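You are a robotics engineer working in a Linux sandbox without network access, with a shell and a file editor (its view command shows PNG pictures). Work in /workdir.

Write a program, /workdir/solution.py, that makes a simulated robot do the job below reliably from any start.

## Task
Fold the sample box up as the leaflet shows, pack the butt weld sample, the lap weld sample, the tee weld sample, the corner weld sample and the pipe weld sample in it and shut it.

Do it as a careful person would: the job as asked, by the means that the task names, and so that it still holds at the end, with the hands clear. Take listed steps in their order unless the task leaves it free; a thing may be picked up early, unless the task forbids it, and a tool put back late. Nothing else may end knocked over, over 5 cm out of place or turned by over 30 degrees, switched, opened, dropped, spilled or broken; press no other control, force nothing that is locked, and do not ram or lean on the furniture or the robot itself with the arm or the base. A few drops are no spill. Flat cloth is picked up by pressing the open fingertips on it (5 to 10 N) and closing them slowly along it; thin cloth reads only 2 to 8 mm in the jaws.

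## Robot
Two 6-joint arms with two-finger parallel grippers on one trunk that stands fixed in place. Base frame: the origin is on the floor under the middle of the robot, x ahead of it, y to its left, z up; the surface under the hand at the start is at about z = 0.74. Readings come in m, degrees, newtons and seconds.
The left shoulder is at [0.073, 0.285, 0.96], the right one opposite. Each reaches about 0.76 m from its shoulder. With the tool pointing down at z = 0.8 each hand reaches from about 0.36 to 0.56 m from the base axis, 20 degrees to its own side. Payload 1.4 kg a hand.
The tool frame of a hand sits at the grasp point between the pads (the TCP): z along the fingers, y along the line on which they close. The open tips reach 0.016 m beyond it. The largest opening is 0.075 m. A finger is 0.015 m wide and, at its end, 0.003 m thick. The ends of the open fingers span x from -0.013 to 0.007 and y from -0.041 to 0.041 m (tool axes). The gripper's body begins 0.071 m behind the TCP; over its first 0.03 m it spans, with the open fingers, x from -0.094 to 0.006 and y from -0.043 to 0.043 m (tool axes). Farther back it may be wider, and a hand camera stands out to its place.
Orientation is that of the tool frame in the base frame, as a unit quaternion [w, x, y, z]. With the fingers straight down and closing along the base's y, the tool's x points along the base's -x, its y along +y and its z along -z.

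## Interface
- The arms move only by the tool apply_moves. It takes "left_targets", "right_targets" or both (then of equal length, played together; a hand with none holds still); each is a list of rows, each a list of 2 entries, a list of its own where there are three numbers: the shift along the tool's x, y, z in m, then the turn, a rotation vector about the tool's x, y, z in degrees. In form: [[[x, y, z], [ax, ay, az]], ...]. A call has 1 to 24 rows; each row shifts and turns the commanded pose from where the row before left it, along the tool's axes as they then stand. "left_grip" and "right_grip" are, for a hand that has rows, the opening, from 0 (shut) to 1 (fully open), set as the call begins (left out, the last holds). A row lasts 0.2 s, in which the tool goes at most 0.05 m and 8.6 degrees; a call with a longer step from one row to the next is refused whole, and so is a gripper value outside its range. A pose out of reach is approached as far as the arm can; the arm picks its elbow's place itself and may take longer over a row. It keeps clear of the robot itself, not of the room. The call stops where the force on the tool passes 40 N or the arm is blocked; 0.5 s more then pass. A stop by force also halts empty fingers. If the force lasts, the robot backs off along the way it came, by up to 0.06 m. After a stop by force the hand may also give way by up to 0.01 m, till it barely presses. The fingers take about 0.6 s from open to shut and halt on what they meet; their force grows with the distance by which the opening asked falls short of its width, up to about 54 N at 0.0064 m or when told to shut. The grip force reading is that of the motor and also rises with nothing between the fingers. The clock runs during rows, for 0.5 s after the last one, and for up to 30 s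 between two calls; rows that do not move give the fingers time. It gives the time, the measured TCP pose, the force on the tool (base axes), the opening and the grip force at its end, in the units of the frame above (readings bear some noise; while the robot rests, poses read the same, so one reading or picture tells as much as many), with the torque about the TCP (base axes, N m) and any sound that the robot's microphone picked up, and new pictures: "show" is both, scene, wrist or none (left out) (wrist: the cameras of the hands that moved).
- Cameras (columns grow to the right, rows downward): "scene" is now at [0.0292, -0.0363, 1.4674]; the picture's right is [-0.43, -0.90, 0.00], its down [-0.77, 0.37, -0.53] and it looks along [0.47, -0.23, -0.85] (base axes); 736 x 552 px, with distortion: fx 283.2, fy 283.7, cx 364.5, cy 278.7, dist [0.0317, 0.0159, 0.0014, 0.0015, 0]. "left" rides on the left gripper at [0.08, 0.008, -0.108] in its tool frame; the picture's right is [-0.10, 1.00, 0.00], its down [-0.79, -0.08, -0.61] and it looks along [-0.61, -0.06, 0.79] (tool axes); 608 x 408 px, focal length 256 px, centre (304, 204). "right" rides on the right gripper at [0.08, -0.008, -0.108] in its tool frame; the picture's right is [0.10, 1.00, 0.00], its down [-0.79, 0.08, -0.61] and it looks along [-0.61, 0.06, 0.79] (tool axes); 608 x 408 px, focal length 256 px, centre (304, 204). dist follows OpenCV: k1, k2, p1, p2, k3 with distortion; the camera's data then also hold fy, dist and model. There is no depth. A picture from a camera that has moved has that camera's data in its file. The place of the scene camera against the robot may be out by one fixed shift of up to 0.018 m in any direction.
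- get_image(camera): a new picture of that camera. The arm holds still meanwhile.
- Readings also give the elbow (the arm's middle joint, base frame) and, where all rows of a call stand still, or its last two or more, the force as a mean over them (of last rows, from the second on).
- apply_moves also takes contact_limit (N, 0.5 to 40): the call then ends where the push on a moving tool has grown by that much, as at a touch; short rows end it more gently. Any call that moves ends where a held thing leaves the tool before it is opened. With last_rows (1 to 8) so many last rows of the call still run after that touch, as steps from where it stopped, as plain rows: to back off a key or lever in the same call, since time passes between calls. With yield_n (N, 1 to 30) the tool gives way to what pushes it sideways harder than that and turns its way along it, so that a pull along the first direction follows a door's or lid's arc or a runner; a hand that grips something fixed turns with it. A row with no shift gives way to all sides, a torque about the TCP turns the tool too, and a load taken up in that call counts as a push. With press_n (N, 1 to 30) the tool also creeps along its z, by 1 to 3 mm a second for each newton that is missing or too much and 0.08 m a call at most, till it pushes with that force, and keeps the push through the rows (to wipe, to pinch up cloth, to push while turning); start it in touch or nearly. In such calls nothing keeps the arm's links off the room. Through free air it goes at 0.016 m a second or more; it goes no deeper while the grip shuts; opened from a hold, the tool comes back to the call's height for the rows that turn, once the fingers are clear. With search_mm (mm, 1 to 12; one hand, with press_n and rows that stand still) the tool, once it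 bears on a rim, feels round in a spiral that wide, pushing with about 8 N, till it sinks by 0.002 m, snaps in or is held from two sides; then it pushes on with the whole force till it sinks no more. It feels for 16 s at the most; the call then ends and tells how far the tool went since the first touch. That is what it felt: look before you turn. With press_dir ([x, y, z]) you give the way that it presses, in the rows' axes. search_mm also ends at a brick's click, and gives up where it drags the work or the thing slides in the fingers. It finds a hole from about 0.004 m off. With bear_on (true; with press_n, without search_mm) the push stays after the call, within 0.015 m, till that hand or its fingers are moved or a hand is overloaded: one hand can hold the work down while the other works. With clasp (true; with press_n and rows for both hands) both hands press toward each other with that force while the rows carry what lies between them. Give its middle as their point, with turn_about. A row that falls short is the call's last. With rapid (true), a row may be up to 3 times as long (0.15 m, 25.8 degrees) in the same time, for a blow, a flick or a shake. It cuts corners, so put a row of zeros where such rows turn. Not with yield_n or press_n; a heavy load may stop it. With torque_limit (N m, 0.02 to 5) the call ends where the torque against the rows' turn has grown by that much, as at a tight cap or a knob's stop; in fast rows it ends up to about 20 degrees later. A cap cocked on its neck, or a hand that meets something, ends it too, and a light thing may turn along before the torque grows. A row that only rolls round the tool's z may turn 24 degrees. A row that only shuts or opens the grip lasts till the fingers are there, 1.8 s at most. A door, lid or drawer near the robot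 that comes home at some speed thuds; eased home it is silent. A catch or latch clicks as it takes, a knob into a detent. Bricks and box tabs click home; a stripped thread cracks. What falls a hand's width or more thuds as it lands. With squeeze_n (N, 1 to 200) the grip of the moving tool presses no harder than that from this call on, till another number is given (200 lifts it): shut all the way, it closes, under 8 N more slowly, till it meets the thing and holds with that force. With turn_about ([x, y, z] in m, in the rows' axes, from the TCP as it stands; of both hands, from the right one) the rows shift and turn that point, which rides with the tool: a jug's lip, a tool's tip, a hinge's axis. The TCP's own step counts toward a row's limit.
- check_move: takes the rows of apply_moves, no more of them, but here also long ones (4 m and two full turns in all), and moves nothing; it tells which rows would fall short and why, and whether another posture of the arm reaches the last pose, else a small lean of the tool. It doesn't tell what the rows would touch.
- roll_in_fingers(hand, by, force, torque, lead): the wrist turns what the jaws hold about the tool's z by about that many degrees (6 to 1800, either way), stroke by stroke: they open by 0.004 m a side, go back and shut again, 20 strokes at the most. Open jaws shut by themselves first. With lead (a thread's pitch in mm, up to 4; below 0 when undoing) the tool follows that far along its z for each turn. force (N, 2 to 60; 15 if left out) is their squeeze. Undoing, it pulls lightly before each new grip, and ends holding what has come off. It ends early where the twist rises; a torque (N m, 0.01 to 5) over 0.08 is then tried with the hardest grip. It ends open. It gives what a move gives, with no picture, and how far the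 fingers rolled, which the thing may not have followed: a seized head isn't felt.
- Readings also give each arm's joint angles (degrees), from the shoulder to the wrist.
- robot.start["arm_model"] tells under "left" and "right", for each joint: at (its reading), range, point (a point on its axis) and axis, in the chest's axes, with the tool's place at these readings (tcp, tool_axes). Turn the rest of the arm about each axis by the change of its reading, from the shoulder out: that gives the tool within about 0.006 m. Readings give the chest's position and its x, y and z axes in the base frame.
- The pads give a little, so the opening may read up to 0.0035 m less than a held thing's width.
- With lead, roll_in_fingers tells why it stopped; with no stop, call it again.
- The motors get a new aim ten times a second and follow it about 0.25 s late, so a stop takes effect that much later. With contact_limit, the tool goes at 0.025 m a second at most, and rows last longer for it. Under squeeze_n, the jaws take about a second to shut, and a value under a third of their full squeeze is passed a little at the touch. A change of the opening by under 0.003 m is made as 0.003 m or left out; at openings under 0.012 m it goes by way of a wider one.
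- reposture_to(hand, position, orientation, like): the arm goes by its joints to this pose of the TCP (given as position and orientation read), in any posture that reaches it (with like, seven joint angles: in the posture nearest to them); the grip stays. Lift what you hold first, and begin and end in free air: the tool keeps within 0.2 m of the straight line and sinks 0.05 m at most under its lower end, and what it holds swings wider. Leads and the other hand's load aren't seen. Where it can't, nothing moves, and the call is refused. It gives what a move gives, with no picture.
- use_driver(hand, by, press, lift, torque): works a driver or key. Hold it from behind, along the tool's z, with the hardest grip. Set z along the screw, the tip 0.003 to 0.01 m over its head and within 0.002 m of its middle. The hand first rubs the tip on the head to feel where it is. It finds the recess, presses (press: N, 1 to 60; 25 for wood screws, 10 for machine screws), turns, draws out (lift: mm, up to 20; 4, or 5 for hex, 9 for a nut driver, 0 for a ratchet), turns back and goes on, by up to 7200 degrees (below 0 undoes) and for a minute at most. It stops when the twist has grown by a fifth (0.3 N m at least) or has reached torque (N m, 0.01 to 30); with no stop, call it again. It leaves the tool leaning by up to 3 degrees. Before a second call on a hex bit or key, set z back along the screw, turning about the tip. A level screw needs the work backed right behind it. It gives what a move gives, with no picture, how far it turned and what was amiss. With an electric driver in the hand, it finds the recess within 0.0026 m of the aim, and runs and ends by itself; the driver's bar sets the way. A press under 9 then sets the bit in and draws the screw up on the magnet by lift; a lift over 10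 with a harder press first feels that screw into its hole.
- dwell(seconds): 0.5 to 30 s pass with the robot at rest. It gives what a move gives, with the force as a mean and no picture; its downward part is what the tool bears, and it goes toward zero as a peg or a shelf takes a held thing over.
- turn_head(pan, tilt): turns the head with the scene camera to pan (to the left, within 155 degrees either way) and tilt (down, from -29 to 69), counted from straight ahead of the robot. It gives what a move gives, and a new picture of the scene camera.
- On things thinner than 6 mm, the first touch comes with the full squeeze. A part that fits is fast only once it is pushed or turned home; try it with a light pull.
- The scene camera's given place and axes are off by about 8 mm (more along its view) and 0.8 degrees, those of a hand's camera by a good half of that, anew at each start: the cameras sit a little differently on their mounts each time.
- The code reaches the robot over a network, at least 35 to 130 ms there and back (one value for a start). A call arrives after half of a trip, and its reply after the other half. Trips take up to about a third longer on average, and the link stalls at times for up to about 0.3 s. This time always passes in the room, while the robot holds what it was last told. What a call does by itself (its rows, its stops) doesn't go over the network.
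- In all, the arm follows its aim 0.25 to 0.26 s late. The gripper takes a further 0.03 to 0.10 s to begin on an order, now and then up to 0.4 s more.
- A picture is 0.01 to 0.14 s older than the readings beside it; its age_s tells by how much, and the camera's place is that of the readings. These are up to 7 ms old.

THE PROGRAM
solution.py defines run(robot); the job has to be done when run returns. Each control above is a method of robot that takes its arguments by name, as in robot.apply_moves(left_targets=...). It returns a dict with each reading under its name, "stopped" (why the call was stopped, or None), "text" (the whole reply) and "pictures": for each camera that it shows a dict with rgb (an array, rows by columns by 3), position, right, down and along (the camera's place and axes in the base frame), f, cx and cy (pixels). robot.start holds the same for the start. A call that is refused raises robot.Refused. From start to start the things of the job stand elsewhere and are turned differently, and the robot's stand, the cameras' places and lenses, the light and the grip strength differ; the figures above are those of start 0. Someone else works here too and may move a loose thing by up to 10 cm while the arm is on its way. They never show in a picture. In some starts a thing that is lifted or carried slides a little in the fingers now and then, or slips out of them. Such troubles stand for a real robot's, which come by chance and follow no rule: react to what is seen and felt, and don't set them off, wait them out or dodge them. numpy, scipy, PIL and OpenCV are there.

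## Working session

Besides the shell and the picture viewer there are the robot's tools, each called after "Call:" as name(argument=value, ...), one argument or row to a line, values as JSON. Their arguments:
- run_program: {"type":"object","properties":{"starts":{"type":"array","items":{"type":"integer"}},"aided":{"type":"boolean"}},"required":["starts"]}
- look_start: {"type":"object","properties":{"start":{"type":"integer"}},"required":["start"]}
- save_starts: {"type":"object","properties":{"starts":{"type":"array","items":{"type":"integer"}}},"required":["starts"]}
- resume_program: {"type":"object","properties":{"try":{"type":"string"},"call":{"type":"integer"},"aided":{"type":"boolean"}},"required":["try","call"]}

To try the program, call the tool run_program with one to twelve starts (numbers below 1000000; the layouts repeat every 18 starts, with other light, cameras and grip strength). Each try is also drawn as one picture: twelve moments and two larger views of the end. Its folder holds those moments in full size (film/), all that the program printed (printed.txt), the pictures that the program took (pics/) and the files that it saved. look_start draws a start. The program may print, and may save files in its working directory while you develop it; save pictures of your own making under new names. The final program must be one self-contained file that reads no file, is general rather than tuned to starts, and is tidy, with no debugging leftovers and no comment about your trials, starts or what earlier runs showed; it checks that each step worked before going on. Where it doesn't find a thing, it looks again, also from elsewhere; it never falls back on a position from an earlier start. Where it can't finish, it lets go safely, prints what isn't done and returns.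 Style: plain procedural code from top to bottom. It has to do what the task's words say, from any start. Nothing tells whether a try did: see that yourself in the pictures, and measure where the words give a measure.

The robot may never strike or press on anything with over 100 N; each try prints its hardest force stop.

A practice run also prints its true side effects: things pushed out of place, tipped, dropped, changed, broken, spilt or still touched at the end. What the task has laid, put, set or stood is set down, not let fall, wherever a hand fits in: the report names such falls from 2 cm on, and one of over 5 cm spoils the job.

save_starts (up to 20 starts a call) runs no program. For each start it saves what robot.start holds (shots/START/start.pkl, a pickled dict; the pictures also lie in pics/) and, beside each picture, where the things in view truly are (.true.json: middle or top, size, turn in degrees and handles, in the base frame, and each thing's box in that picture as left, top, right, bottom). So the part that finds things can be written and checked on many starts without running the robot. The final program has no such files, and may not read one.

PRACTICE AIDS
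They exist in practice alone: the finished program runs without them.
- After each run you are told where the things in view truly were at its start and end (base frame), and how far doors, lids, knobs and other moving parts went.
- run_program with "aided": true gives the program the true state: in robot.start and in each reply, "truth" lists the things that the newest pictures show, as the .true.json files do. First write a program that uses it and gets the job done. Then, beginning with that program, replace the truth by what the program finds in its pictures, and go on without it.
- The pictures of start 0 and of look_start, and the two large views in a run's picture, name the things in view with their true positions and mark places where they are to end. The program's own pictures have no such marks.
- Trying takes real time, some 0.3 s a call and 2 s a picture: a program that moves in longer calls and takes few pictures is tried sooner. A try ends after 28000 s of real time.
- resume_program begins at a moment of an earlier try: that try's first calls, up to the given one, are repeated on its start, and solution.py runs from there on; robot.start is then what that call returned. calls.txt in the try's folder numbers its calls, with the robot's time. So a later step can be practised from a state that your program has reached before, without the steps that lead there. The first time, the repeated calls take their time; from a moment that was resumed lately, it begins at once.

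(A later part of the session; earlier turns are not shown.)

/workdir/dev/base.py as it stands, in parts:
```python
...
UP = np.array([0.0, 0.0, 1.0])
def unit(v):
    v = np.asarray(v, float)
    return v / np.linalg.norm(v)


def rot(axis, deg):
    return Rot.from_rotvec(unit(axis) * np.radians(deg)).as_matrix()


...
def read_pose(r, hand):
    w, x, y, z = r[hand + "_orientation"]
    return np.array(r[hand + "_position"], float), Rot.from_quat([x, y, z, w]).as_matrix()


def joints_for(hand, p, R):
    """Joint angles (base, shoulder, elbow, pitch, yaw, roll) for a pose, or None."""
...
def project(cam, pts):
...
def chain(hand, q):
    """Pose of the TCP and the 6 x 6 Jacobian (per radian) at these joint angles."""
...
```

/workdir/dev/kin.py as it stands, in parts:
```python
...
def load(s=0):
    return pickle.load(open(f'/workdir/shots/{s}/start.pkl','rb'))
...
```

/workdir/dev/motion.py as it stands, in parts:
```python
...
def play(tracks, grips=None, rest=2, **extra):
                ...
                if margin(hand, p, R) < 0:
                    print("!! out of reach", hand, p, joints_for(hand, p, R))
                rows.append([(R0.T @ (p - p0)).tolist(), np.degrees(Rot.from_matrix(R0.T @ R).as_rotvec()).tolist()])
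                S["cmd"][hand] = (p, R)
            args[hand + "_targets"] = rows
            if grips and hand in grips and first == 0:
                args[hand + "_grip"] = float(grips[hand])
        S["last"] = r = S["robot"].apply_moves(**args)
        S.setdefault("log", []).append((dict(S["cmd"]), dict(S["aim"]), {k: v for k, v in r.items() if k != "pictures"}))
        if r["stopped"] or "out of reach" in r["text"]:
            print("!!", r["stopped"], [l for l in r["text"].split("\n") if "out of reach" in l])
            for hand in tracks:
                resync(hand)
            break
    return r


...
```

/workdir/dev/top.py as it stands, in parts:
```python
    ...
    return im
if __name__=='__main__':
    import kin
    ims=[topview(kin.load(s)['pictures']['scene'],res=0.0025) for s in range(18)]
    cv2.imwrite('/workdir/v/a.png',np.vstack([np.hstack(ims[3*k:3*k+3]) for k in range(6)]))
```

Call:
run_program(
  starts=[9,15],
  aided=true,
)

```text
start 9: the program ran to its end; ended at 75 s after 28 calls; force stops 0; side effects: none; picture: runs/024_start9/film.png
truly, at the start (base frame, m): sample box middle [0.332, 0.153, 0.741], turned 178.0 degrees; butt weld sample middle [0.486, -0.196, 0.754], turned 4.0 degrees; sample box inside top [0.331, 0.151, 0.743], turned 178.0 degrees; lap weld sample middle [0.457, -0.309, 0.758], turned 74.0 degrees; tee weld sample middle [0.312, -0.214, 0.752], turned -38.0 degrees; corner weld sample middle [0.583, -0.265, 0.762], turned -3.0 degrees; pipe weld sample middle [0.293, -0.288, 0.752], turned 67.0 degrees; sample box lid flap middle [0.319, -0.134, 0.741], turned to 0.0 degrees (shut 90.0, open 0.0); sample box right back ear middle [0.209, 0.058, 0.741], turned to 0.0 degrees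 (shut 90.0, open 0.0); sample box back wall middle [0.327, 0.052, 0.741], turned to -0.0 degrees (shut 90.0, open 0.0); sample box right lid wing middle [0.216, -0.042, 0.741], turned to 0.0 degrees (shut 90.0, open 0.0); sample box right side middle [0.214, 0.158, 0.741], turned to -0.0 degrees (shut 90.0, open 0.0); sample box lid middle [0.323, -0.043, 0.741], turned to 0.0 degrees (shut 90.0, open 0.0); sample box left back ear middle [0.445, 0.048, 0.741], turned to 0.0 degrees (shut 90.0, open 0.0); sample box left lid wing middle [0.43, -0.051, 0.741], turned to 0.0 degrees (shut 90.0, open 0.0); sample box right front ear middle [0.218, 0.258, 0.741], turned to -0.0 degrees (shut 90.0, open 0.0)
truly, at the end (base frame, m): sample box middle [0.332, 0.153, 0.741], turned 178.0 degrees; butt weld sample middle [0.486, -0.196, 0.754], turned 4.0 degrees; sample box inside top [0.331, 0.151, 0.743], turned 178.0 degrees; lap weld sample middle [0.457, -0.309, 0.758], turned 74.0 degrees; tee weld sample middle [0.312, -0.214, 0.752], turned -38.0 degrees; corner weld sample middle [0.583, -0.265, 0.762], turned -3.0 degrees; pipe weld sample middle [0.293, -0.288, 0.752], turned 67.0 degrees; sample box inner wall middle [0.339, 0.313, 0.741], turned to -0.0 degrees (shut 90.0, open 0.0); sample box wall top middle [0.337, 0.283, 0.741], turned to -0.0 degrees (shut 90.0, open 0.0); sample box right front ear middle [0.218, 0.258, 0.741], turned to -0.0 degrees (shut 90.0, open 0.0); sample box front wall middle [0.336, 0.253, 0.741], turned to -0.0 degrees (shut 90.0, open 0.0); stop pin middle [0.45, 0.534, 0.774], turned -90.0 degrees; stop pin middle [0.45, 0.59, 0.774], turned -90.0 degrees; sample box lid flap middle [0.319, -0.134, 0.741], turned to 0.0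 degrees (shut 90.0, open 0.0); sample box right side middle [0.214, 0.158, 0.741], turned to -0.0 degrees (shut 90.0, open 0.0); sample box left front ear middle [0.454, 0.247, 0.741], turned to -0.0 degrees (shut 90.0, open 0.0)
truly, parts that move: sample box lid flap turns from 90 (shut) to 0 (open) degrees: 0 at the start, 0 to 0 on the way, 0 at the end; sample box right back ear turns from 90 (shut) to 0 (open) degrees: 0 at the start, 0 to 0 on the way, 0 at the end; sample box back wall turns from 90 (shut) to 0 (open) degrees: -0 at the start, -0 to -0 on the way, -0 at the end; sample box right lid wing turns from 90 (shut) to 0 (open) degrees: 0 at the start, 0 to 0 on the way, 0 at the end; sample box right side turns from 90 (shut) to 0 (open) degrees: -0 at the start, -0 to -0 on the way, -0 at the end; sample box lid turns from 90 (shut) to 0 (open) degrees: 0 at the start, 0 to 0 on the way, 0 at the end; sample box left back ear turns from 90 (shut) to 0 (open) degrees: 0 at the start, 0 to 0 on the way, 0 at the end; sample box left lid wing turns from 90 (shut) to 0 (open) degrees: 0 at the start, 0 to 0 on the way, 0 at the end

start 15: the program ran to its end; ended at 74 s after 28 calls; force stops 0; side effects: none; picture: runs/024_start15/film.png
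truly, at the start (base frame, m): sample box middle [0.307, 0.11, 0.741], turned -176.0 degrees; butt weld sample middle [0.314, -0.397, 0.748], turned -82.0 degrees; sample box inside top [0.307, 0.108, 0.743], turned -176.0 degrees; lap weld sample middle [0.495, -0.371, 0.758], turned 118.0 degrees; tee weld sample middle [0.6, -0.189, 0.752], turned 176.0 degrees; corner weld sample middle [0.478, -0.177, 0.752], turned 84.0 degrees; pipe weld sample middle [0.363, -0.231, 0.752], turned 157.0 degrees; sample box back wall middle [0.314, 0.01, 0.741], turned to -0.0 degrees (shut 90.0, open 0.0); sample box right back ear middle [0.197, 0.002, 0.741], turned to 0.0 degrees (shut 90.0, open 0.0); sample box right side middle [0.189, 0.102, 0.741], turned to -0.0 degrees (shut 90.0, open 0.0); sample box lid middle [0.321, -0.086, 0.741], turned to 0.0 degrees (shut 90.0, open 0.0); sample box lid flap middle [0.327, -0.176, 0.741], turned to 0.0 degrees (shut 90.0, open 0.0); sample box right lid wing middle [0.214, -0.096, 0.741], turned to 0.0 degrees (shut 90.0, open 0.0); sample box left back ear middle [0.432, 0.019, 0.741], turned to 0.0 degrees (shut 90.0, open 0.0); sample box left side middle [0.425, 0.118, 0.741], turned to -0.0 degrees (shut 90.0, open 0.0); sample box left lid wing middle [0.428, -0.081, 0.741], turned to 0.0 degrees (shut 90.0, open 0.0)
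truly, at the end (base frame, m): sample box middle [0.307, 0.11, 0.741], turned -176.0 degrees; butt weld sample middle [0.314, -0.397, 0.748], turned -82.0 degrees; sample box inside top [0.307, 0.108, 0.743], turned -176.0 degrees; lap weld sample middle [0.495, -0.371, 0.758], turned 118.0 degrees; tee weld sample middle [0.6, -0.189, 0.752], turned 176.0 degrees; corner weld sample middle [0.478, -0.177, 0.752], turned 84.0 degrees; pipe weld sample middle [0.363, -0.231, 0.752], turned 157.0 degrees; sample box inner wall middle [0.296, 0.27, 0.741], turned to -0.0 degrees (shut 90.0, open 0.0); stop pin middle [0.45, 0.484, 0.774], turned -90.0 degrees; sample box wall top middle [0.298, 0.24, 0.741], turned to -0.0 degrees (shut 90.0, open 0.0); stop pin middle [0.45, 0.54, 0.774], turned -90.0 degrees; sample box front wall middle [0.3, 0.211, 0.741], turned to -0.0 degrees (shut 90.0, open 0.0); sample box right front ear middle [0.182, 0.202, 0.741], turned to -0.0 degrees (shut 90.0, open 0.0); sample box lid flap middle [0.327, -0.176, 0.741], turned to 0.0 degrees (shut 90.0, open 0.0); clamp nut middle [0.52, 0.482, 0.762], turned -90.0 degrees; heel pin middle [0.51, 0.54, 0.765], turned -90.0 degrees
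truly, parts that move: sample box back wall turns from 90 (shut) to 0 (open) degrees: -0 at the start, -0 to -0 on the way, -0 at the end; sample box right back ear turns from 90 (shut) to 0 (open) degrees: 0 at the start, 0 to 0 on the way, 0 at the end; sample box right side turns from 90 (shut) to 0 (open) degrees: -0 at the start, -0 to -0 on the way, -0 at the end; sample box lid turns from 90 (shut) to 0 (open) degrees: 0 at the start, 0 to 0 on the way, 0 at the end; sample box lid flap turns from 90 (shut) to 0 (open) degrees: 0 at the start, 0 to 0 on the way, 0 at the end; sample box right lid wing turns from 90 (shut) to 0 (open) degrees: 0 at the start, 0 to 0 on the way, 0 at the end; sample box left back ear turns from 90 (shut) to 0 (open) degrees: 0 at the start, 0 to 0 on the way, 0 at the end; sample box left side turns from 90 (shut) to 0 (open) degrees: -0 at the start, -0 to -0 on the way, -0 at the end
```

```bash
cd /workdir/dev && cat > tp.py <<'E'
import pickle,json,glob,sys
from base import *
def tape(run):
    return pickle.load(open(f'/workdir/runs/{run}/tape.pkl','rb'))
def shots(run,names=('left','right')):
    st,calls=tape(run); out=[]
    for i,(n,r) in enumerate(calls):
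        if isinstance(r,dict):
            for k,c in (r.get('pictures') or {}).items():
                if k in names: out.append((i+1,k,c,r))
    return out
def sheet(ims,cols,path,scale=1):
    ims=[cv2.resize(i,None,fx=scale,fy=scale,interpolation=cv2.INTER_AREA if scale<1 else cv2.INTER_CUBIC) if scale!=1 else i for i in ims]
    h=max(i.shape[0] for i in ims); w=max(i.shape[1] for i in ims)
    rows=(len(ims)+cols-1)//cols
    W=np.zeros((rows*h,cols*w,3),np.uint8)
    for k,i in enumerate(ims): W[k//cols*h:k//cols*h+i.shape[0],k%cols*w:k%cols*w+i.shape[1]]=i
    cv2.imwrite(path,W)
def bgr(c): return np.ascontiguousarray(c['rgb'][:,:,::-1])
def label(im,t): cv2.putText(im,str(t),(4,18),0,0.6,(0,0,255),2); return im
if __name__=='__main__':
    run=sys.argv[1]; sel=sys.argv[2:]
    sh=shots(run,('left','right','scene'))
    ims=[label(bgr(c),f'{i}{k[0]}') for i,k,c,r in sh if f'{i}{k[0]}' in sel]
    if not ims: print(' '.join(f'{i}{k[0]}' for i,k,c,r in sh))
    else: sheet(ims,2 if len(ims)<=4 else 3,'/workdir/v/a.png',1 if len(ims)<=4 else 0.75)
E
python3 tp.py 024_start9 3l 4l 15r 17r 18r 28s
```

```text
(no output)
```

View /workdir/v/a.png

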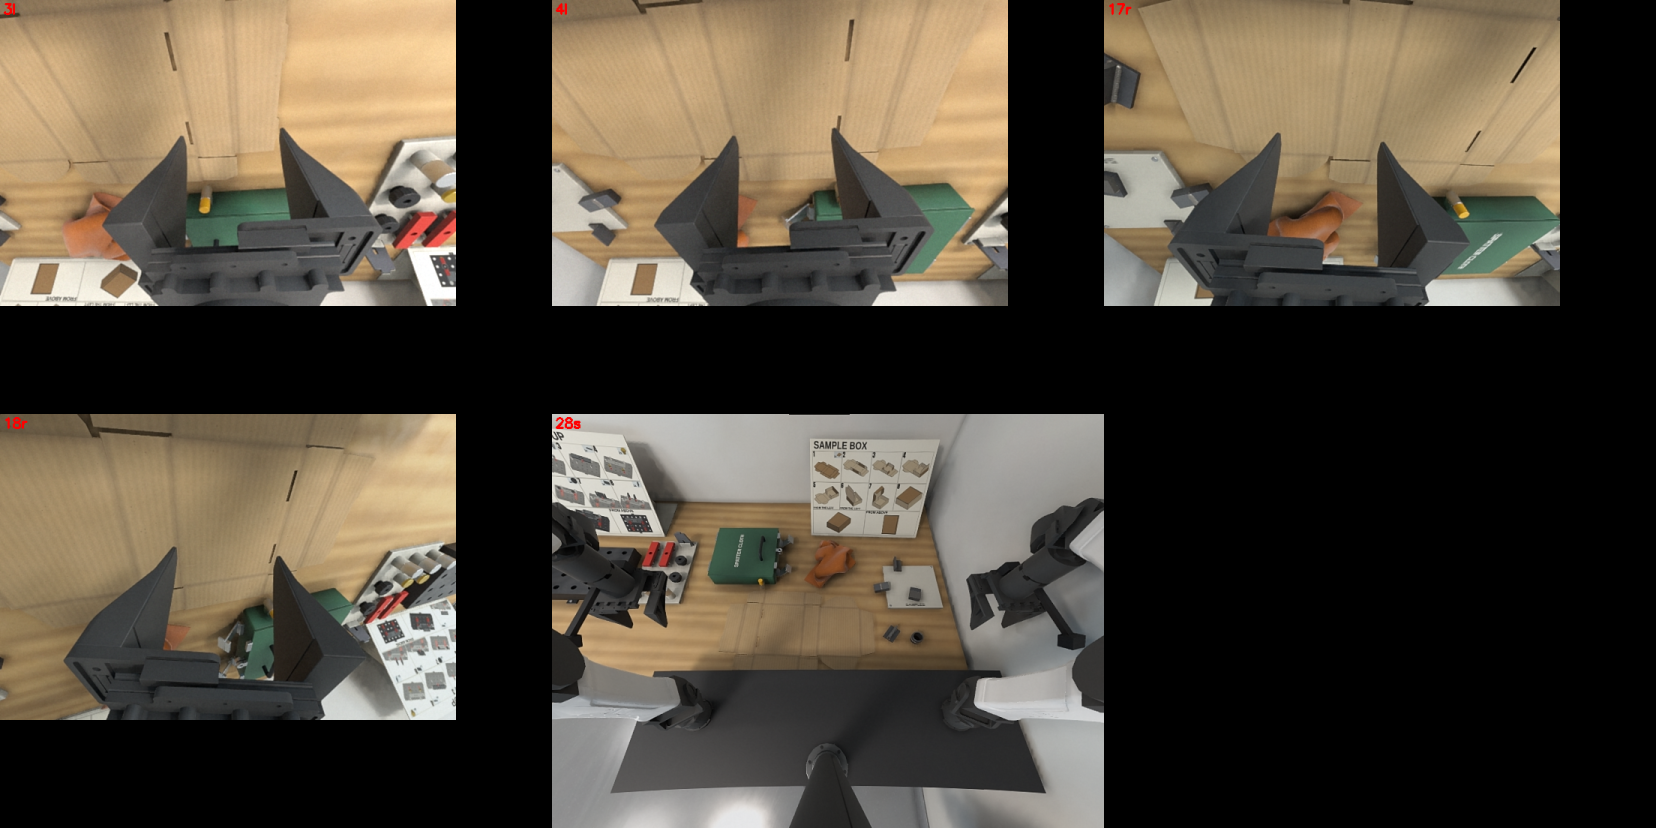

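```bash
cd /workdir/dev && cat > rect.py <<'E'
from tp import *
def frame_of(run):
    st,calls=tape(run)
    T={t['name']:t for t in st['truth']}
    b=T['sample box']; d=np.array(T['sample box lid flap']['pivot'][:2])-b['centre'][:2]; y=np.degrees(np.arctan2(d[1],d[0]))+90
    return np.array([*b['centre'][:2],0.7426]),rot(UP,y)
def rect(cam,fr,u0=-0.16,u1=0.16,v0=-0.33,v1=0.21,res=0.0005):
    U,V=np.meshgrid(np.arange(u1,u0,-res),np.arange(v1,v0,-res),indexing='ij')
    P=fr[0]+np.c_[U.ravel(),V.ravel(),np.zeros(U.size)]@fr[1].T
    uv=project(cam,P).reshape(*U.shape,2).astype(np.float32)
    return cv2.remap(bgr(cam),uv[...,0],uv[...,1],cv2.INTER_CUBIC)
if __name__=='__main__':
    run='024_start9'; fr=frame_of(run)
    ims=[]
    for i,k,c,r in shots(run):
        if i in (6,8,9,19,21,22):
            im=rect(c,fr,res=0.0007)
            im=np.clip((im.astype(float)-np.median(im[im.sum(2)>200],axis=0))*2.5+150,0,255).astype(np.uint8)
            ims.append(label(im,i))
    sheet(ims,2,'/workdir/v/a.png')
E
python3 rect.py
```

```text
(no output)
```

View /workdir/v/a.png

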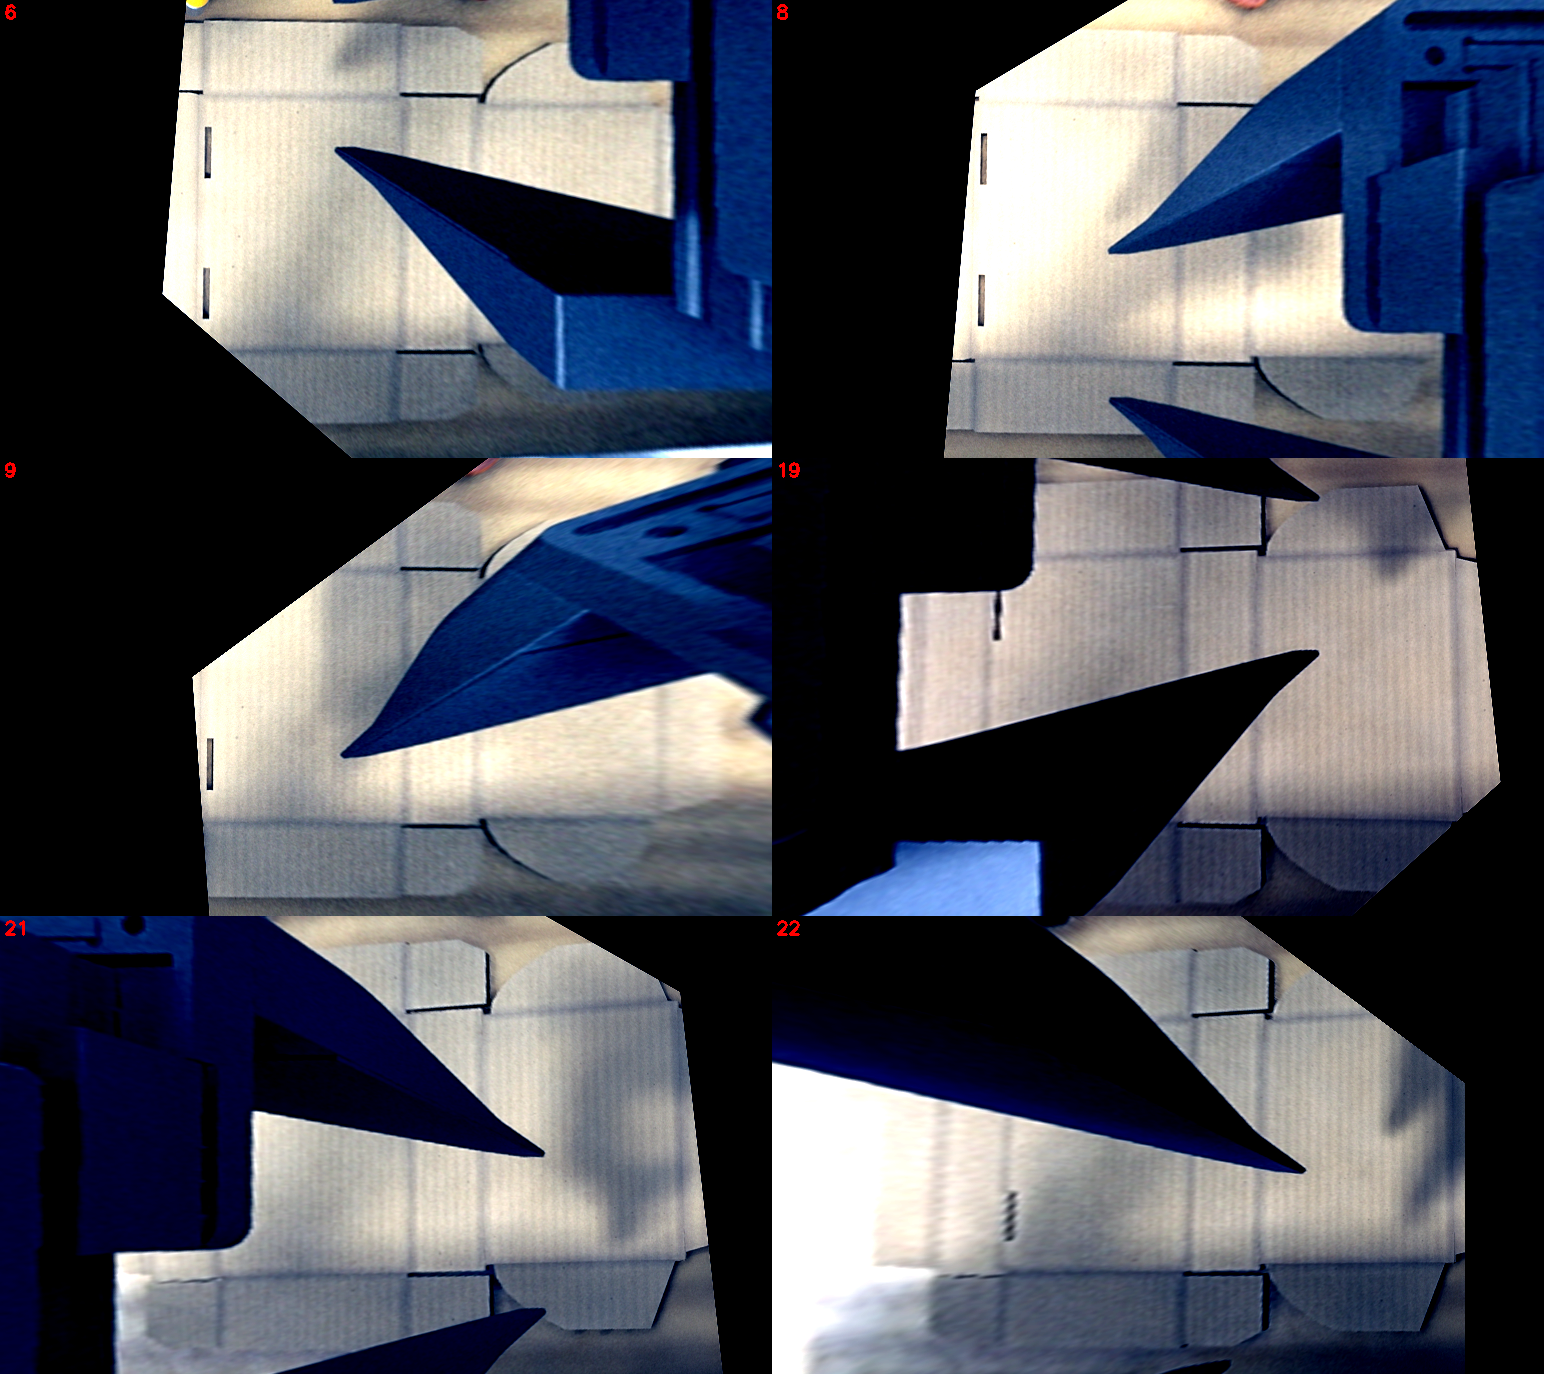

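```bash
cd /workdir/dev && cat > flat.py <<'E'
from rect import *
from scipy.ndimage import gaussian_filter1d, map_coordinates
from scipy.optimize import least_squares
SEG=[]
def seg(kind,pts,sym=True):
    pts=np.array(pts,float)/1000
    for s in ((1,-1) if sym else (1,)):
        q=pts*[s,1]
        for a,b in zip(q[:-1],q[1:]): SEG.append((kind,a,b))
seg('crease',[(91.4,-66),(91.4,66)]); seg('crease',[(87,-135),(87,-255)])
for v in (74,-74,-127.1): seg('crease',[(-86,v),(86,v)],False)
seg('crease',[(-80,-265.1),(80,-265.1)],False)
for v in (70.6,-70.6): seg('crease',[(98,v),(140,v)])
seg('slit',[(93,75),(93,124)]); seg('slit',[(93,-75),(93,-124)])
seg('slot',[(36,66.5),(66,66.5)])
def samples(step=0.006):
    P=[];N=[];K=[]
    for kind,a,b in SEG:
        n=max(1,int(round(np.linalg.norm(b-a)/step))); t=unit(b-a)
        for s in (np.arange(n)+0.5)/n:
            P.append([*(a+(b-a)*s),0]); N.append([t[1],-t[0],0]); K.append(kind)
    return np.array(P),np.array(N),np.array(K)
def moved(cam,x):
    R=Rot.from_rotvec(x[3:]).as_matrix(); c=dict(cam)
    c['position']=np.array(cam['position'])+x[:3]
    for k in ('right','down','along'): c[k]=R@np.array(cam[k])
    return c
def align(cam,fr,verbose=False):
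    P,N,K=samples(); P=fr[0]+P@fr[1].T; N=N@fr[1].T; T=np.cross(UP,N)
    rgb=cam['rgb'].astype(np.float32); g=np.log(rgb.mean(2)+8)
    card=((rgb[...,0]-rgb[...,2])/(rgb.sum(2)+1)>0.05).astype(np.uint8)
    bad=cv2.dilate(cv2.morphologyEx(1-card,cv2.MORPH_OPEN,np.ones((9,9))),np.ones((5,5))).astype(np.float32)
    x=np.zeros(6)
    off=np.arange(-30,30.1,0.5)/1000
    for it,Rr in enumerate((22,22,14,9,6,4,3,2.5,2.5)):
        c=moved(cam,x)
        Q=P[:,None,None]+N[:,None,None]*off[None,:,None,None]+T[:,None,None]*np.linspace(-.003,.003,5)[None,None,:,None]
        uv=project(c,Q).reshape(*Q.shape[:3],2)
        prof=map_coordinates(g,[uv[...,1],uv[...,0]],order=1,mode='nearest').mean(2)
        b=map_coordinates(bad,[uv[...,1],uv[...,0]],order=0,cval=1).max(2)
        b=gaussian_filter1d(b,4,axis=1)>0.05
        resp=np.where((K=='slit')[:,None],gaussian_filter1d(prof,2,axis=1,order=2)*4,gaussian_filter1d(prof,4,axis=1,order=2)*16)
        resp=np.where((K=='crease')[:,None],np.minimum(resp,0.025)/0.025+resp,np.minimum(resp,0.15)/0.075)
        resp[b]=0
        resp*=np.exp(-0.5*(off*1000/Rr)**2)*(abs(off*1000)<1.3*Rr)
        j=resp.argmax(1); w=resp.max(1); w=np.where((w>0.25)&~b[:,60],w,0)
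        jj=np.clip(j,1,len(off)-2); ar=np.arange(len(j)); a0,a1,a2=resp[ar,jj-1],resp[ar,jj],resp[ar,jj+1]
        o=off[jj]+0.0005*np.clip(0.5*(a0-a2)/(a0-2*a1+a2-1e-9),-1,1)
        m=w>0
        tgt=project(c,P[m]+N[m]*o[m,None]); tn=project(c,P[m]+N[m]*o[m,None]+T[m]*0.002)-tgt; tn/=np.linalg.norm(tn,axis=1)[:,None]; nn=np.c_[tn[:,1],-tn[:,0]]
        sc=max(1.0,Rr/4)
        def f(x):
            r=((project(moved(cam,x),P[m])-tgt)*nn).sum(1)
            return np.r_[w[m]**.5*np.sign(r)*np.sqrt(np.log1p((r/sc)**2)),x[:3]/0.012,x[3:]/0.06]
        x=least_squares(f,x,x_scale=[.01]*3+[.05]*3).x
    r=((project(moved(cam,x),P[m])-tgt)*nn).sum(1)
    return x,m.sum(),np.median(abs(r)),(abs(r)<1).mean()
if __name__=='__main__':
    out={}
    for run in sys.argv[1:]:
        fr=frame_of(run); acc=0; cnt=0
        for i,k,c,r in shots(run):
            x,n,med,inl=align(c,fr)
            p,R=read_pose(r,k); Rr=Rot.from_rotvec(x[3:]).as_matrix()
            tip=p+R@[0,0,0.016]; tip2=np.array(c['position'])+x[:3]+Rr@(tip-c['position'])
            print(run,i,k[0],n,round(med,2),round(inl,2),'cam',np.round(x[:3]*1000,1),'rot',np.round(np.degrees(x[3:]),1),'tip',np.round((tip2-tip)*1000,1),'toolrot',np.round(R.T@np.degrees(x[3:]),1))
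            out[run,i]=(k,x,n,inl)
            if inl>0.7:
                im=rect(moved(c,x),fr,res=0.0004).astype(np.float32)
                ok=((im[...,2]-im[...,0])/(im.sum(2)+1)>0.06).astype(np.uint8); ok=cv2.erode(cv2.morphologyEx(ok,cv2.MORPH_CLOSE,np.ones((25,25))),np.ones((15,15))).astype(np.float32)
                g=np.log(im.mean(2)+8); g=g-cv2.GaussianBlur(g*ok,(0,0),25)/(cv2.GaussianBlur(ok,(0,0),25)+1e-6)
                U,V=np.meshgrid(np.arange(0.16,-0.16,-0.0004),np.arange(0.21,-0.33,-0.0004),indexing='ij'); cp=fr[1].T@(np.array(c['position'])-fr[0])
                w=ok/((U-cp[0])**2+(V-cp[1])**2+cp[2]**2)**4*1e-6
                acc=acc+g*w; cnt=cnt+w
    cv2.imwrite('/workdir/v/a.png',np.clip(150+500*acc/(cnt+1e-12),0,255).astype(np.uint8))
    pickle.dump(out,open('cal.pkl','wb'))
E
python3 flat.py 024_start15 024_start9
```

```text
024_start15 3 l 181 0.22 0.94 cam [-16.3  -0.8  -1.9] rot [-1.9 -3.8  1.1] tip [-8.2 -3.1  3.6] toolrot [ 2.1 -3.7 -1.1]
024_start15 4 l 205 0.21 0.91 cam [-14.8  -1.5  -1.2] rot [-2.8 -2.7  1.1] tip [-8.9 -6.   2.8] toolrot [ 3.  -2.6 -1. ]
024_start15 5 l 226 0.2 0.92 cam [-15.2  -0.3   0.5] rot [-2.5 -2.1  0.9] tip [-10.3  -4.    5.2] toolrot [ 2.6 -2.1 -0.3]
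024_start15 6 l 161 0.25 0.77 cam [ -6.8 -13.4  12.8] rot [ 3.4 -0.7  0.2] tip [-4.9 -6.   8.3] toolrot [-1.   3.3 -0.2]
024_start15 7 l 151 0.26 0.86 cam [-11.1   7.6  -2.6] rot [-3.2 -1.1 -0.1] tip [-9.1  1.5  2.9] toolrot [-0.9 -2.9 -1.5]
024_start15 8 l 165 0.26 0.82 cam [-10.5 -14.8  12.1] rot [ 3.5 -1.   0.6] tip [-7.4 -7.1  7.6] toolrot [-1.3  3.4 -0.6]
024_start15 9 l 138 0.17 0.92 cam [-7.2  4.  -2.2] rot [-1.9 -1.8  0.8] tip [-3.1  0.9  0.7] toolrot [-1.5 -2.2  0.7]
024_start15 10 l 224 0.19 0.92 cam [-7.   6.2 -1.3] rot [-2.4 -2.1  0.2] tip [-4.3  3.7  4.2] toolrot [-1.7 -2.5  0.9]
024_start15 11 l 203 0.15 0.94 cam [-13.4   3.2  -0.1] rot [-1.6 -3.2  0.5] tip [-7.2  1.2  6.6] toolrot [ 1.9 -2.9  1.1]
024_start15 12 l 77 0.14 0.94 cam [-14.9  -2.6   0.4] rot [-1.7 -4.5  1.2] tip [-6.1 -4.7  4.9] toolrot [ 4.  -2.7 -1.2]
024_start15 13 l 132 0.12 0.97 cam [-14.5  -2.7  -1.5] rot [-2.9 -2.1  0.1] tip [-12.2  -5.8   3.2] toolrot [ 2.6 -1.9 -1.6]
024_start15 14 l 168 0.2 0.93 cam [-16.9  -1.8  -2.8] rot [-1.8 -4.1  1. ] tip [-8.2 -4.2  3.2] toolrot [ 2.1 -4.  -1. ]
024_start15 16 r 128 0.33 0.87 cam [12.5 41.6  6.4] rot [-4.2  4.2  2.6] tip [ 2.8 35.7  0.2] toolrot [ 3.9  4.5 -2.6]
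024_start15 17 r 97 0.29 0.74 cam [ -8.5   4.3 -30.4] rot [-0.9 -5.2  4.8] tip [  1.    9.5 -23.1] toolrot [ 1.2 -5.1 -4.8]
024_start15 18 r 117 0.4 0.78 cam [18.7 18.   2. ] rot [-4.6  3.5  2.2] tip [ 9.7 11.  -6.1] toolrot [ 4.4  4.3 -1. ]
024_start15 19 r 119 0.28 0.91 cam [  6.8 -18.9   1.5] rot [0.5 0.4 1.6] tip [  3.6 -18.2   2.3] toolrot [-0.4 -0.5 -1.7]
024_start15 20 r 80 0.4 0.8 cam [ 10.7 -30.7  31.8] rot [1.8 2.3 3.2] tip [  1.6 -24.7  32.7] toolrot [-2.1 -3.3 -1.8]
024_start15 21 r 142 0.2 0.94 cam [13.7 -6.4  4.6] rot [-5.7 -0.6  1.5] tip [ 13.2 -19.4  -2.6] toolrot [ 0.2  5.7 -1.5]
024_start15 22 r 89 0.39 0.78 cam [ 12.9 -12.   -8.5] rot [ 1.4  5.3 -3. ] tip [11.9 -8.  -2. ] toolrot [-4.  -2.5  4.1]
024_start15 23 r 87 0.47 0.67 cam [ 0.9 33.8 -7.7] rot [-1.2 -0.6  2.4] tip [ -3.7  31.6 -10.6] toolrot [-0.8  1.3 -2.3]
024_start15 24 r 73 0.33 0.85 cam [  3.4 -25.2 -18.2] rot [4.8 0.6 0.2] tip [  2.  -16.6 -12.4] toolrot [-4.8  0.4 -0. ]
024_start15 25 r 102 0.19 0.98 cam [ 5.4 -2.2 -3.6] rot [-5.   1.8  1.8] tip [  1.7 -10.5  -5.4] toolrot [ 5.2  1.1 -1.8]
024_start15 26 r 88 0.46 0.7 cam [-58.6  -5.2  32.2] rot [-4.   0.9  3.4] tip [-60.8  -2.3  28.9] toolrot [ 1.7  1.2 -4.9]
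024_start15 27 r 111 0.34 0.94 cam [-7.  44.8 -7.7] rot [-5.2 -0.6  1. ] tip [-5.9 34.9 -7.6] toolrot [ 5.3 -0.2 -1. ]
024_start9 3 l 172 0.16 0.96 cam [-2.   1.7  2.1] rot [-2.  -0.6  0.9] tip [-0.6 -1.2  3.3] toolrot [ 1.9 -0.7 -0.9]
024_start9 4 l 185 0.19 0.95 cam [1.6 0.7 4.7] rot [-1.8  0.3  0.7] tip [ 1.2 -2.2  4.6] toolrot [ 1.8  0.2 -0.7]
024_start9 5 l 216 0.15 0.94 cam [0.6 2.8 5.6] rot [-1.3  0.5  0.8] tip [0.2 1.2 6. ] toolrot [ 1.3  0.2 -0.8]
024_start9 6 l 169 0.24 0.89 cam [-0.9  3.7  3.7] rot [-0.2  0.3  0.6] tip [-0.5  3.1  4.1] toolrot [ 0.3 -0.2 -0.6]
024_start9 7 l 125 0.24 0.93 cam [-2.2  7.6 -0.2] rot [-1.1  0.3  0.5] tip [-2.   5.9  1.1] toolrot [ 0.2 -0.7 -1. ]
024_start9 8 l 164 0.14 0.96 cam [0.6 4.6 2.9] rot [-0.5  0.2  0.9] tip [1.5 3.4 3.6] toolrot [ 0.1 -0.5 -0.9]
024_start9 9 l 125 0.07 0.94 cam [3.1 5.4 2.4] rot [-0.4 -0.4  0.7] tip [5.  4.4 2.8] toolrot [-0.6 -0.6 -0.3]
024_start9 10 l 217 0.1 0.93 cam [-0.4  7.1  0.7] rot [-0.8 -0.2  0.6] tip [1.2 6.1 2.4] toolrot [-0.5 -0.7 -0.4]
024_start9 11 l 199 0.14 0.93 cam [1.9 3.8 3.1] rot [-1.5 -0.4  0.3] tip [2.9 1.6 5.5] toolrot [ 1.5 -0.5 -0. ]
024_start9 12 l 75 0.26 0.88 cam [3.  2.9 3. ] rot [-2.6 -0.7  0.7] tip [ 4.  -1.8  2.5] toolrot [ 2.6  0.7 -0.7]
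024_start9 13 l 129 0.2 0.94 cam [-3.9  0.1  2.2] rot [-1.6  0.1  0.2] tip [-4.1 -1.3  2.3] toolrot [ 1.3  0.1 -1. ]
024_start9 14 l 166 0.17 0.93 cam [-0.9  1.3  1.7] rot [-1.8 -0.7  0.7] tip [ 0.9 -1.7  3.1] toolrot [ 1.8 -0.8 -0.7]
024_start9 16 r 192 0.16 0.95 cam [-6.8  2.4 -4.3] rot [ 2.5 -1.1 -1.5] tip [-4.3  5.7 -2.5] toolrot [-2.6 -1.   1.5]
024_start9 17 r 200 0.15 0.96 cam [-8.7  5.6 -5.3] rot [ 2.3 -0.9 -1.8] tip [-6.6  8.2 -3.8] toolrot [-2.4 -0.8  1.8]
024_start9 18 r 194 0.13 0.93 cam [-8.   4.8 -3. ] rot [ 1.9 -0.3 -1.4] tip [-6.3  6.7 -1.1] toolrot [-1.9 -0.6  1.3]
024_start9 19 r 191 0.18 0.93 cam [-13.3  -5.1 -10.4] rot [ 2.9 -1.9 -1.6] tip [-7.   1.2 -6.3] toolrot [ 1.8 -3.   1.6]
024_start9 20 r 142 0.22 0.96 cam [-9.9 -5.8 -7.7] rot [ 2.7 -1.6 -1. ] tip [-5.4 -1.7 -2.3] toolrot [ 1.5 -1.9  2.3]
024_start9 21 r 174 0.16 0.94 cam [-10.8  -3.8  -9.6] rot [ 2.5 -1.  -1.7] tip [-6.2  1.7 -6. ] toolrot [ 0.9 -2.6  1.6]
024_start9 22 r 187 0.12 0.95 cam [-10.5  -1.2  -6.8] rot [ 2.1 -1.6 -1.2] tip [-5.8  2.3 -3.2] toolrot [ 1.6 -2.4 -0.1]
024_start9 23 r 187 0.17 0.95 cam [-8.8 -1.6 -6.9] rot [ 2.4 -1.  -1.1] tip [-5.1  1.  -1.5] toolrot [ 1.4 -2.4  0.5]
024_start9 24 r 141 0.22 0.92 cam [-10.7   3.1   0.9] rot [ 1.7 -0.5 -0.8] tip [-8.9  5.   3.7] toolrot [-1.7 -0.8  0.4]
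024_start9 25 r 118 0.18 0.96 cam [-8.2  3.7 -3.7] rot [ 2.7 -1.2 -1.5] tip [-5.9  7.4 -2.4] toolrot [-2.9 -0.5  1.5]
024_start9 26 r 118 0.14 0.97 cam [-7.5  4.2 -3.7] rot [ 3.  -0.9 -1. ] tip [-6.4  5.2 -1.4] toolrot [-2.1 -0.8  2.5]
024_start9 27 r 176 0.15 0.95 cam [-7.4  3.5 -4.7] rot [ 2.5 -1.2 -1.3] tip [-4.6  7.  -2.7] toolrot [-2.6 -1.1  1.3]
```

View /workdir/v/a.png

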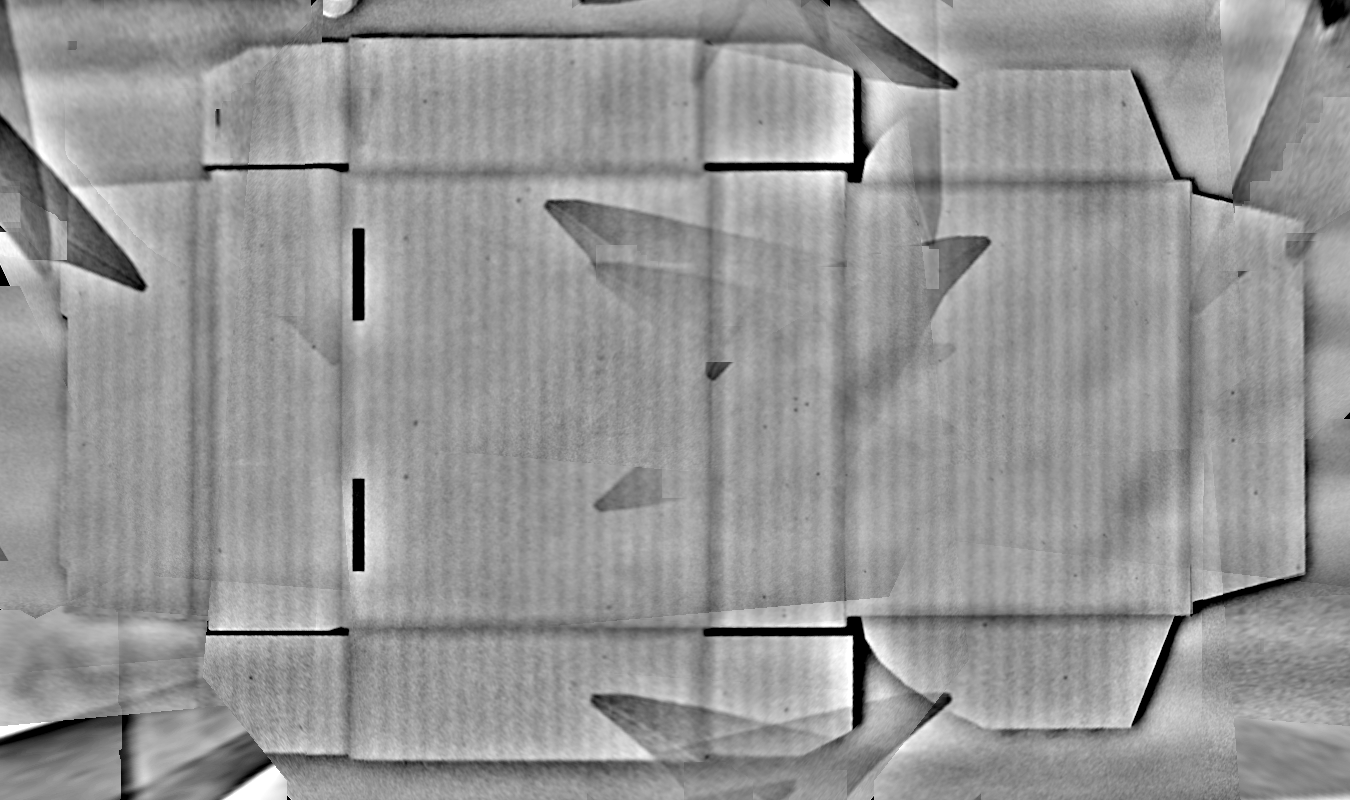

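```bash
cd /workdir/dev && cat > cal.py <<'E'
from flat import *
out=pickle.load(open('cal.pkl','rb'))
for run in ('024_start15','024_start9'):
    for i,k,c,r in shots(run):
        _,x,n,inl=out[run,i]
        if run=='024_start15' and k=='right' and i not in (21,25): continue
        q=np.array(r[k+'_joint angles'])[[0,1,3,4,5,6]]
        p,R=read_pose(r,k); q=joints_for(k,p,R); _,_,J=chain(k,q)
        d=np.r_[x[:3]+np.cross(x[3:],p-c['position']),x[3:]]
        dq=np.degrees(np.linalg.solve(J,d))
        com=R@[-0.035,0,-0.10]; F=np.array([0,0,-7.0]); tau=J.T@np.r_[F,np.cross(com,F)]
        print(run[4:],i,k[0],'q',np.round(q).astype(int),'dq',np.round(dq,1),'tau',np.round(tau[3:],2))
E
python3 cal.py
```

```text
start15 3 l q [-12  10 123  47   0 -15] dq [-0.1 -5.8  5.5 -3.7 -1.1 -1.3] tau [-0.07  0.02  0.  ]
start15 4 l q [-33  22 108  51  -1 -37] dq [-1.1 -4.7  5.5 -4.7 -0.9 -2.2] tau [-0.06  0.04  0.  ]
start15 5 l q [-40  19 114  35 -12 -45] dq [-1.4 -4.4  5.2 -4.6 -0.1 -2.4] tau [0.14 0.14 0.02]
start15 6 l q [-32  42  87  50   0  54] dq [-2.4  0.3 -2.   2.8  3.2 -2.6] tau [-0.03 -0.05  0.  ]
start15 7 l q [-41  29 121   9  21  49] dq [-0.  -3.4  5.1 -4.3 -1.6 -0.6] tau [ 0.32 -0.19 -0.03]
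start15 8 l q [-52  19 125  36   0  34] dq [-3.7  1.2 -3.2  4.   2.9 -4.3] tau [-0.06 -0.03  0.  ]
start15 9 l q [-34  24 123  41 -31  49] dq [ 0.2 -3.   3.8 -3.7 -0.6 -0.6] tau [-0.17  0.2   0.03]
start15 10 l q [-19   9 141  18 -28  64] dq [ 1.5 -3.4  3.8 -2.7 -1.8  1.1] tau [0.19 0.17 0.  ]
start15 11 l q [ -9  20 133  20 -29 -15] dq [ 0.6 -4.5  5.2 -4.1 -1.1 -0. ] tau [0.06 0.24 0.03]
start15 12 l q [-11  25 116  39   0 -46] dq [-0.5 -5.6  6.9 -6.  -0.8 -1.6] tau [-0.05  0.05 -0.  ]
start15 13 l q [-38  17 131   8  20 -38] dq [-1.7 -3.5  4.9 -4.2 -0.2 -2.1] tau [ 0.34 -0.11 -0.  ]
start15 14 l q [-12  11 123  47   0 -16] dq [-0.4 -6.   5.8 -4.2 -1.  -1.4] tau [-0.07  0.02 -0.  ]
start15 21 r q [ 51  23 120  38   0 -42] dq [-1.5  3.  -2.2  3.3 -4.  -3. ] tau [-0.06  0.04 -0.  ]
start15 25 r q [ 29  33 104  43   0  37] dq [ 0.3  3.6 -4.1  4.6 -3.5 -1.5] tau [-0.06 -0.04  0.  ]
start9 3 l q [ -4  17 115  49   0  -1] dq [ 1.  -1.1  0.5 -0.1 -1.9  0.1] tau [-0.07 -0.   -0.  ]
start9 4 l q [-25  23 107  51   0 -24] dq [ 0.8 -0.6 -0.3  0.3 -1.8  0. ] tau [-0.06  0.02 -0.  ]
start9 5 l q [-32  19 115  39 -14 -31] dq [ 0.9 -1.   0.2  0.5 -1.3 -0. ] tau [0.08 0.14 0.02]
start9 6 l q [-27  43  86  51   0  65] dq [ 0.5 -0.6 -0.   0.7 -0.3 -0.1] tau [-0.03 -0.05  0.  ]
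start9 7 l q [-34  27 124   3  16  62] dq [ 1.  -1.3  1.4 -0.6 -1.2  0. ] tau [ 0.39 -0.16 -0.03]
start9 8 l q [-43  15 130  35   0  49] dq [ 1.1 -1.   0.1  0.6 -0.5  0.2] tau [-0.04 -0.05  0.  ]
start9 9 l q [-25  27 119  51 -28  67] dq [ 1.4 -0.4 -0.3  0.6  0.1  0.8] tau [-0.3   0.16  0.03]
start9 10 l q [ -8  15 132  30 -30  82] dq [ 1.7 -0.5  0.1  0.7 -0.8  1.3] tau [0.05 0.18 0.  ]
start9 11 l q [ -1  27 121  33 -31   1] dq [ 1.  -0.3 -0.6  0.9 -1.5  0.9] tau [-0.08  0.24  0.03]
start9 12 l q [ -4  31 107  42   0 -33] dq [ 1.1 -0.2 -0.1 -0.5 -2.5  0.4] tau [-0.05  0.03 -0.  ]
start9 13 l q [-29  16 133   3  13 -24] dq [ 0.3 -1.3  1.2 -0.4 -1.4 -0.6] tau [ 0.4  -0.07 -0.  ]
start9 14 l q [ -3  17 114  49   0  -1] dq [ 0.8 -0.9  0.3 -0.2 -1.8  0.1] tau [-0.07  0.    0.  ]
start9 16 r q [ 33  26 101  53   0  35] dq [ 0.2 -2.1  3.6 -3.8  1.5  1.7] tau [-0.06 -0.04  0.  ]
start9 17 r q [45 40 79 61  0 46] dq [ 0.8 -2.1  4.4 -4.5  1.1  2.6] tau [-0.05 -0.04  0.  ]
start9 18 r q [50 42 78 47 10 53] dq [ 0.8 -1.7  3.7 -4.1  0.5  2.4] tau [ 0.18 -0.13 -0.02]
start9 19 r q [ 40  49  76  56   0 -47] dq [ 0.2 -3.9  8.1 -7.6  1.   1.8] tau [-0.05  0.05 -0.  ]
start9 20 r q [ 48  37 105  17 -23 -45] dq [ 0.2 -1.9  4.6 -5.2  0.2  1.5] tau [0.29 0.21 0.03]
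start9 21 r q [ 55  31 107  42   0 -33] dq [ 0.5 -1.9  4.2 -5.   0.6  2.2] tau [-0.06  0.03 -0.  ]
start9 22 r q [ 42  27 115  35  26 -42] dq [ 0.6 -2.4  4.7 -5.8  0.4  2. ] tau [ 0.   -0.17 -0.02]
start9 23 r q [ 48  33 106  17  19 -35] dq [ 0.4 -1.9  4.7 -5.9  0.1  1.8] tau [ 0.35 -0.11 -0.  ]
start9 24 r q [45 43 95 19 20 51] dq [ 1.1 -2.   3.7 -4.   0.   2.1] tau [ 0.33 -0.19 -0.03]
start9 25 r q [34 37 97 46  0 48] dq [ 0.5 -2.2  4.4 -4.7  1.6  2.1] tau [-0.04 -0.05 -0.  ]
start9 26 r q [ 44  27 116  15 -22  42] dq [ 0.7 -1.5  3.3 -3.7  0.8  2.3] tau [0.31 0.12 0.  ]
start9 27 r q [ 33  26 101  53   0  35] dq [ 0.5 -2.1  3.6 -3.9  1.4  1.8] tau [-0.06 -0.04  0.  ]
```

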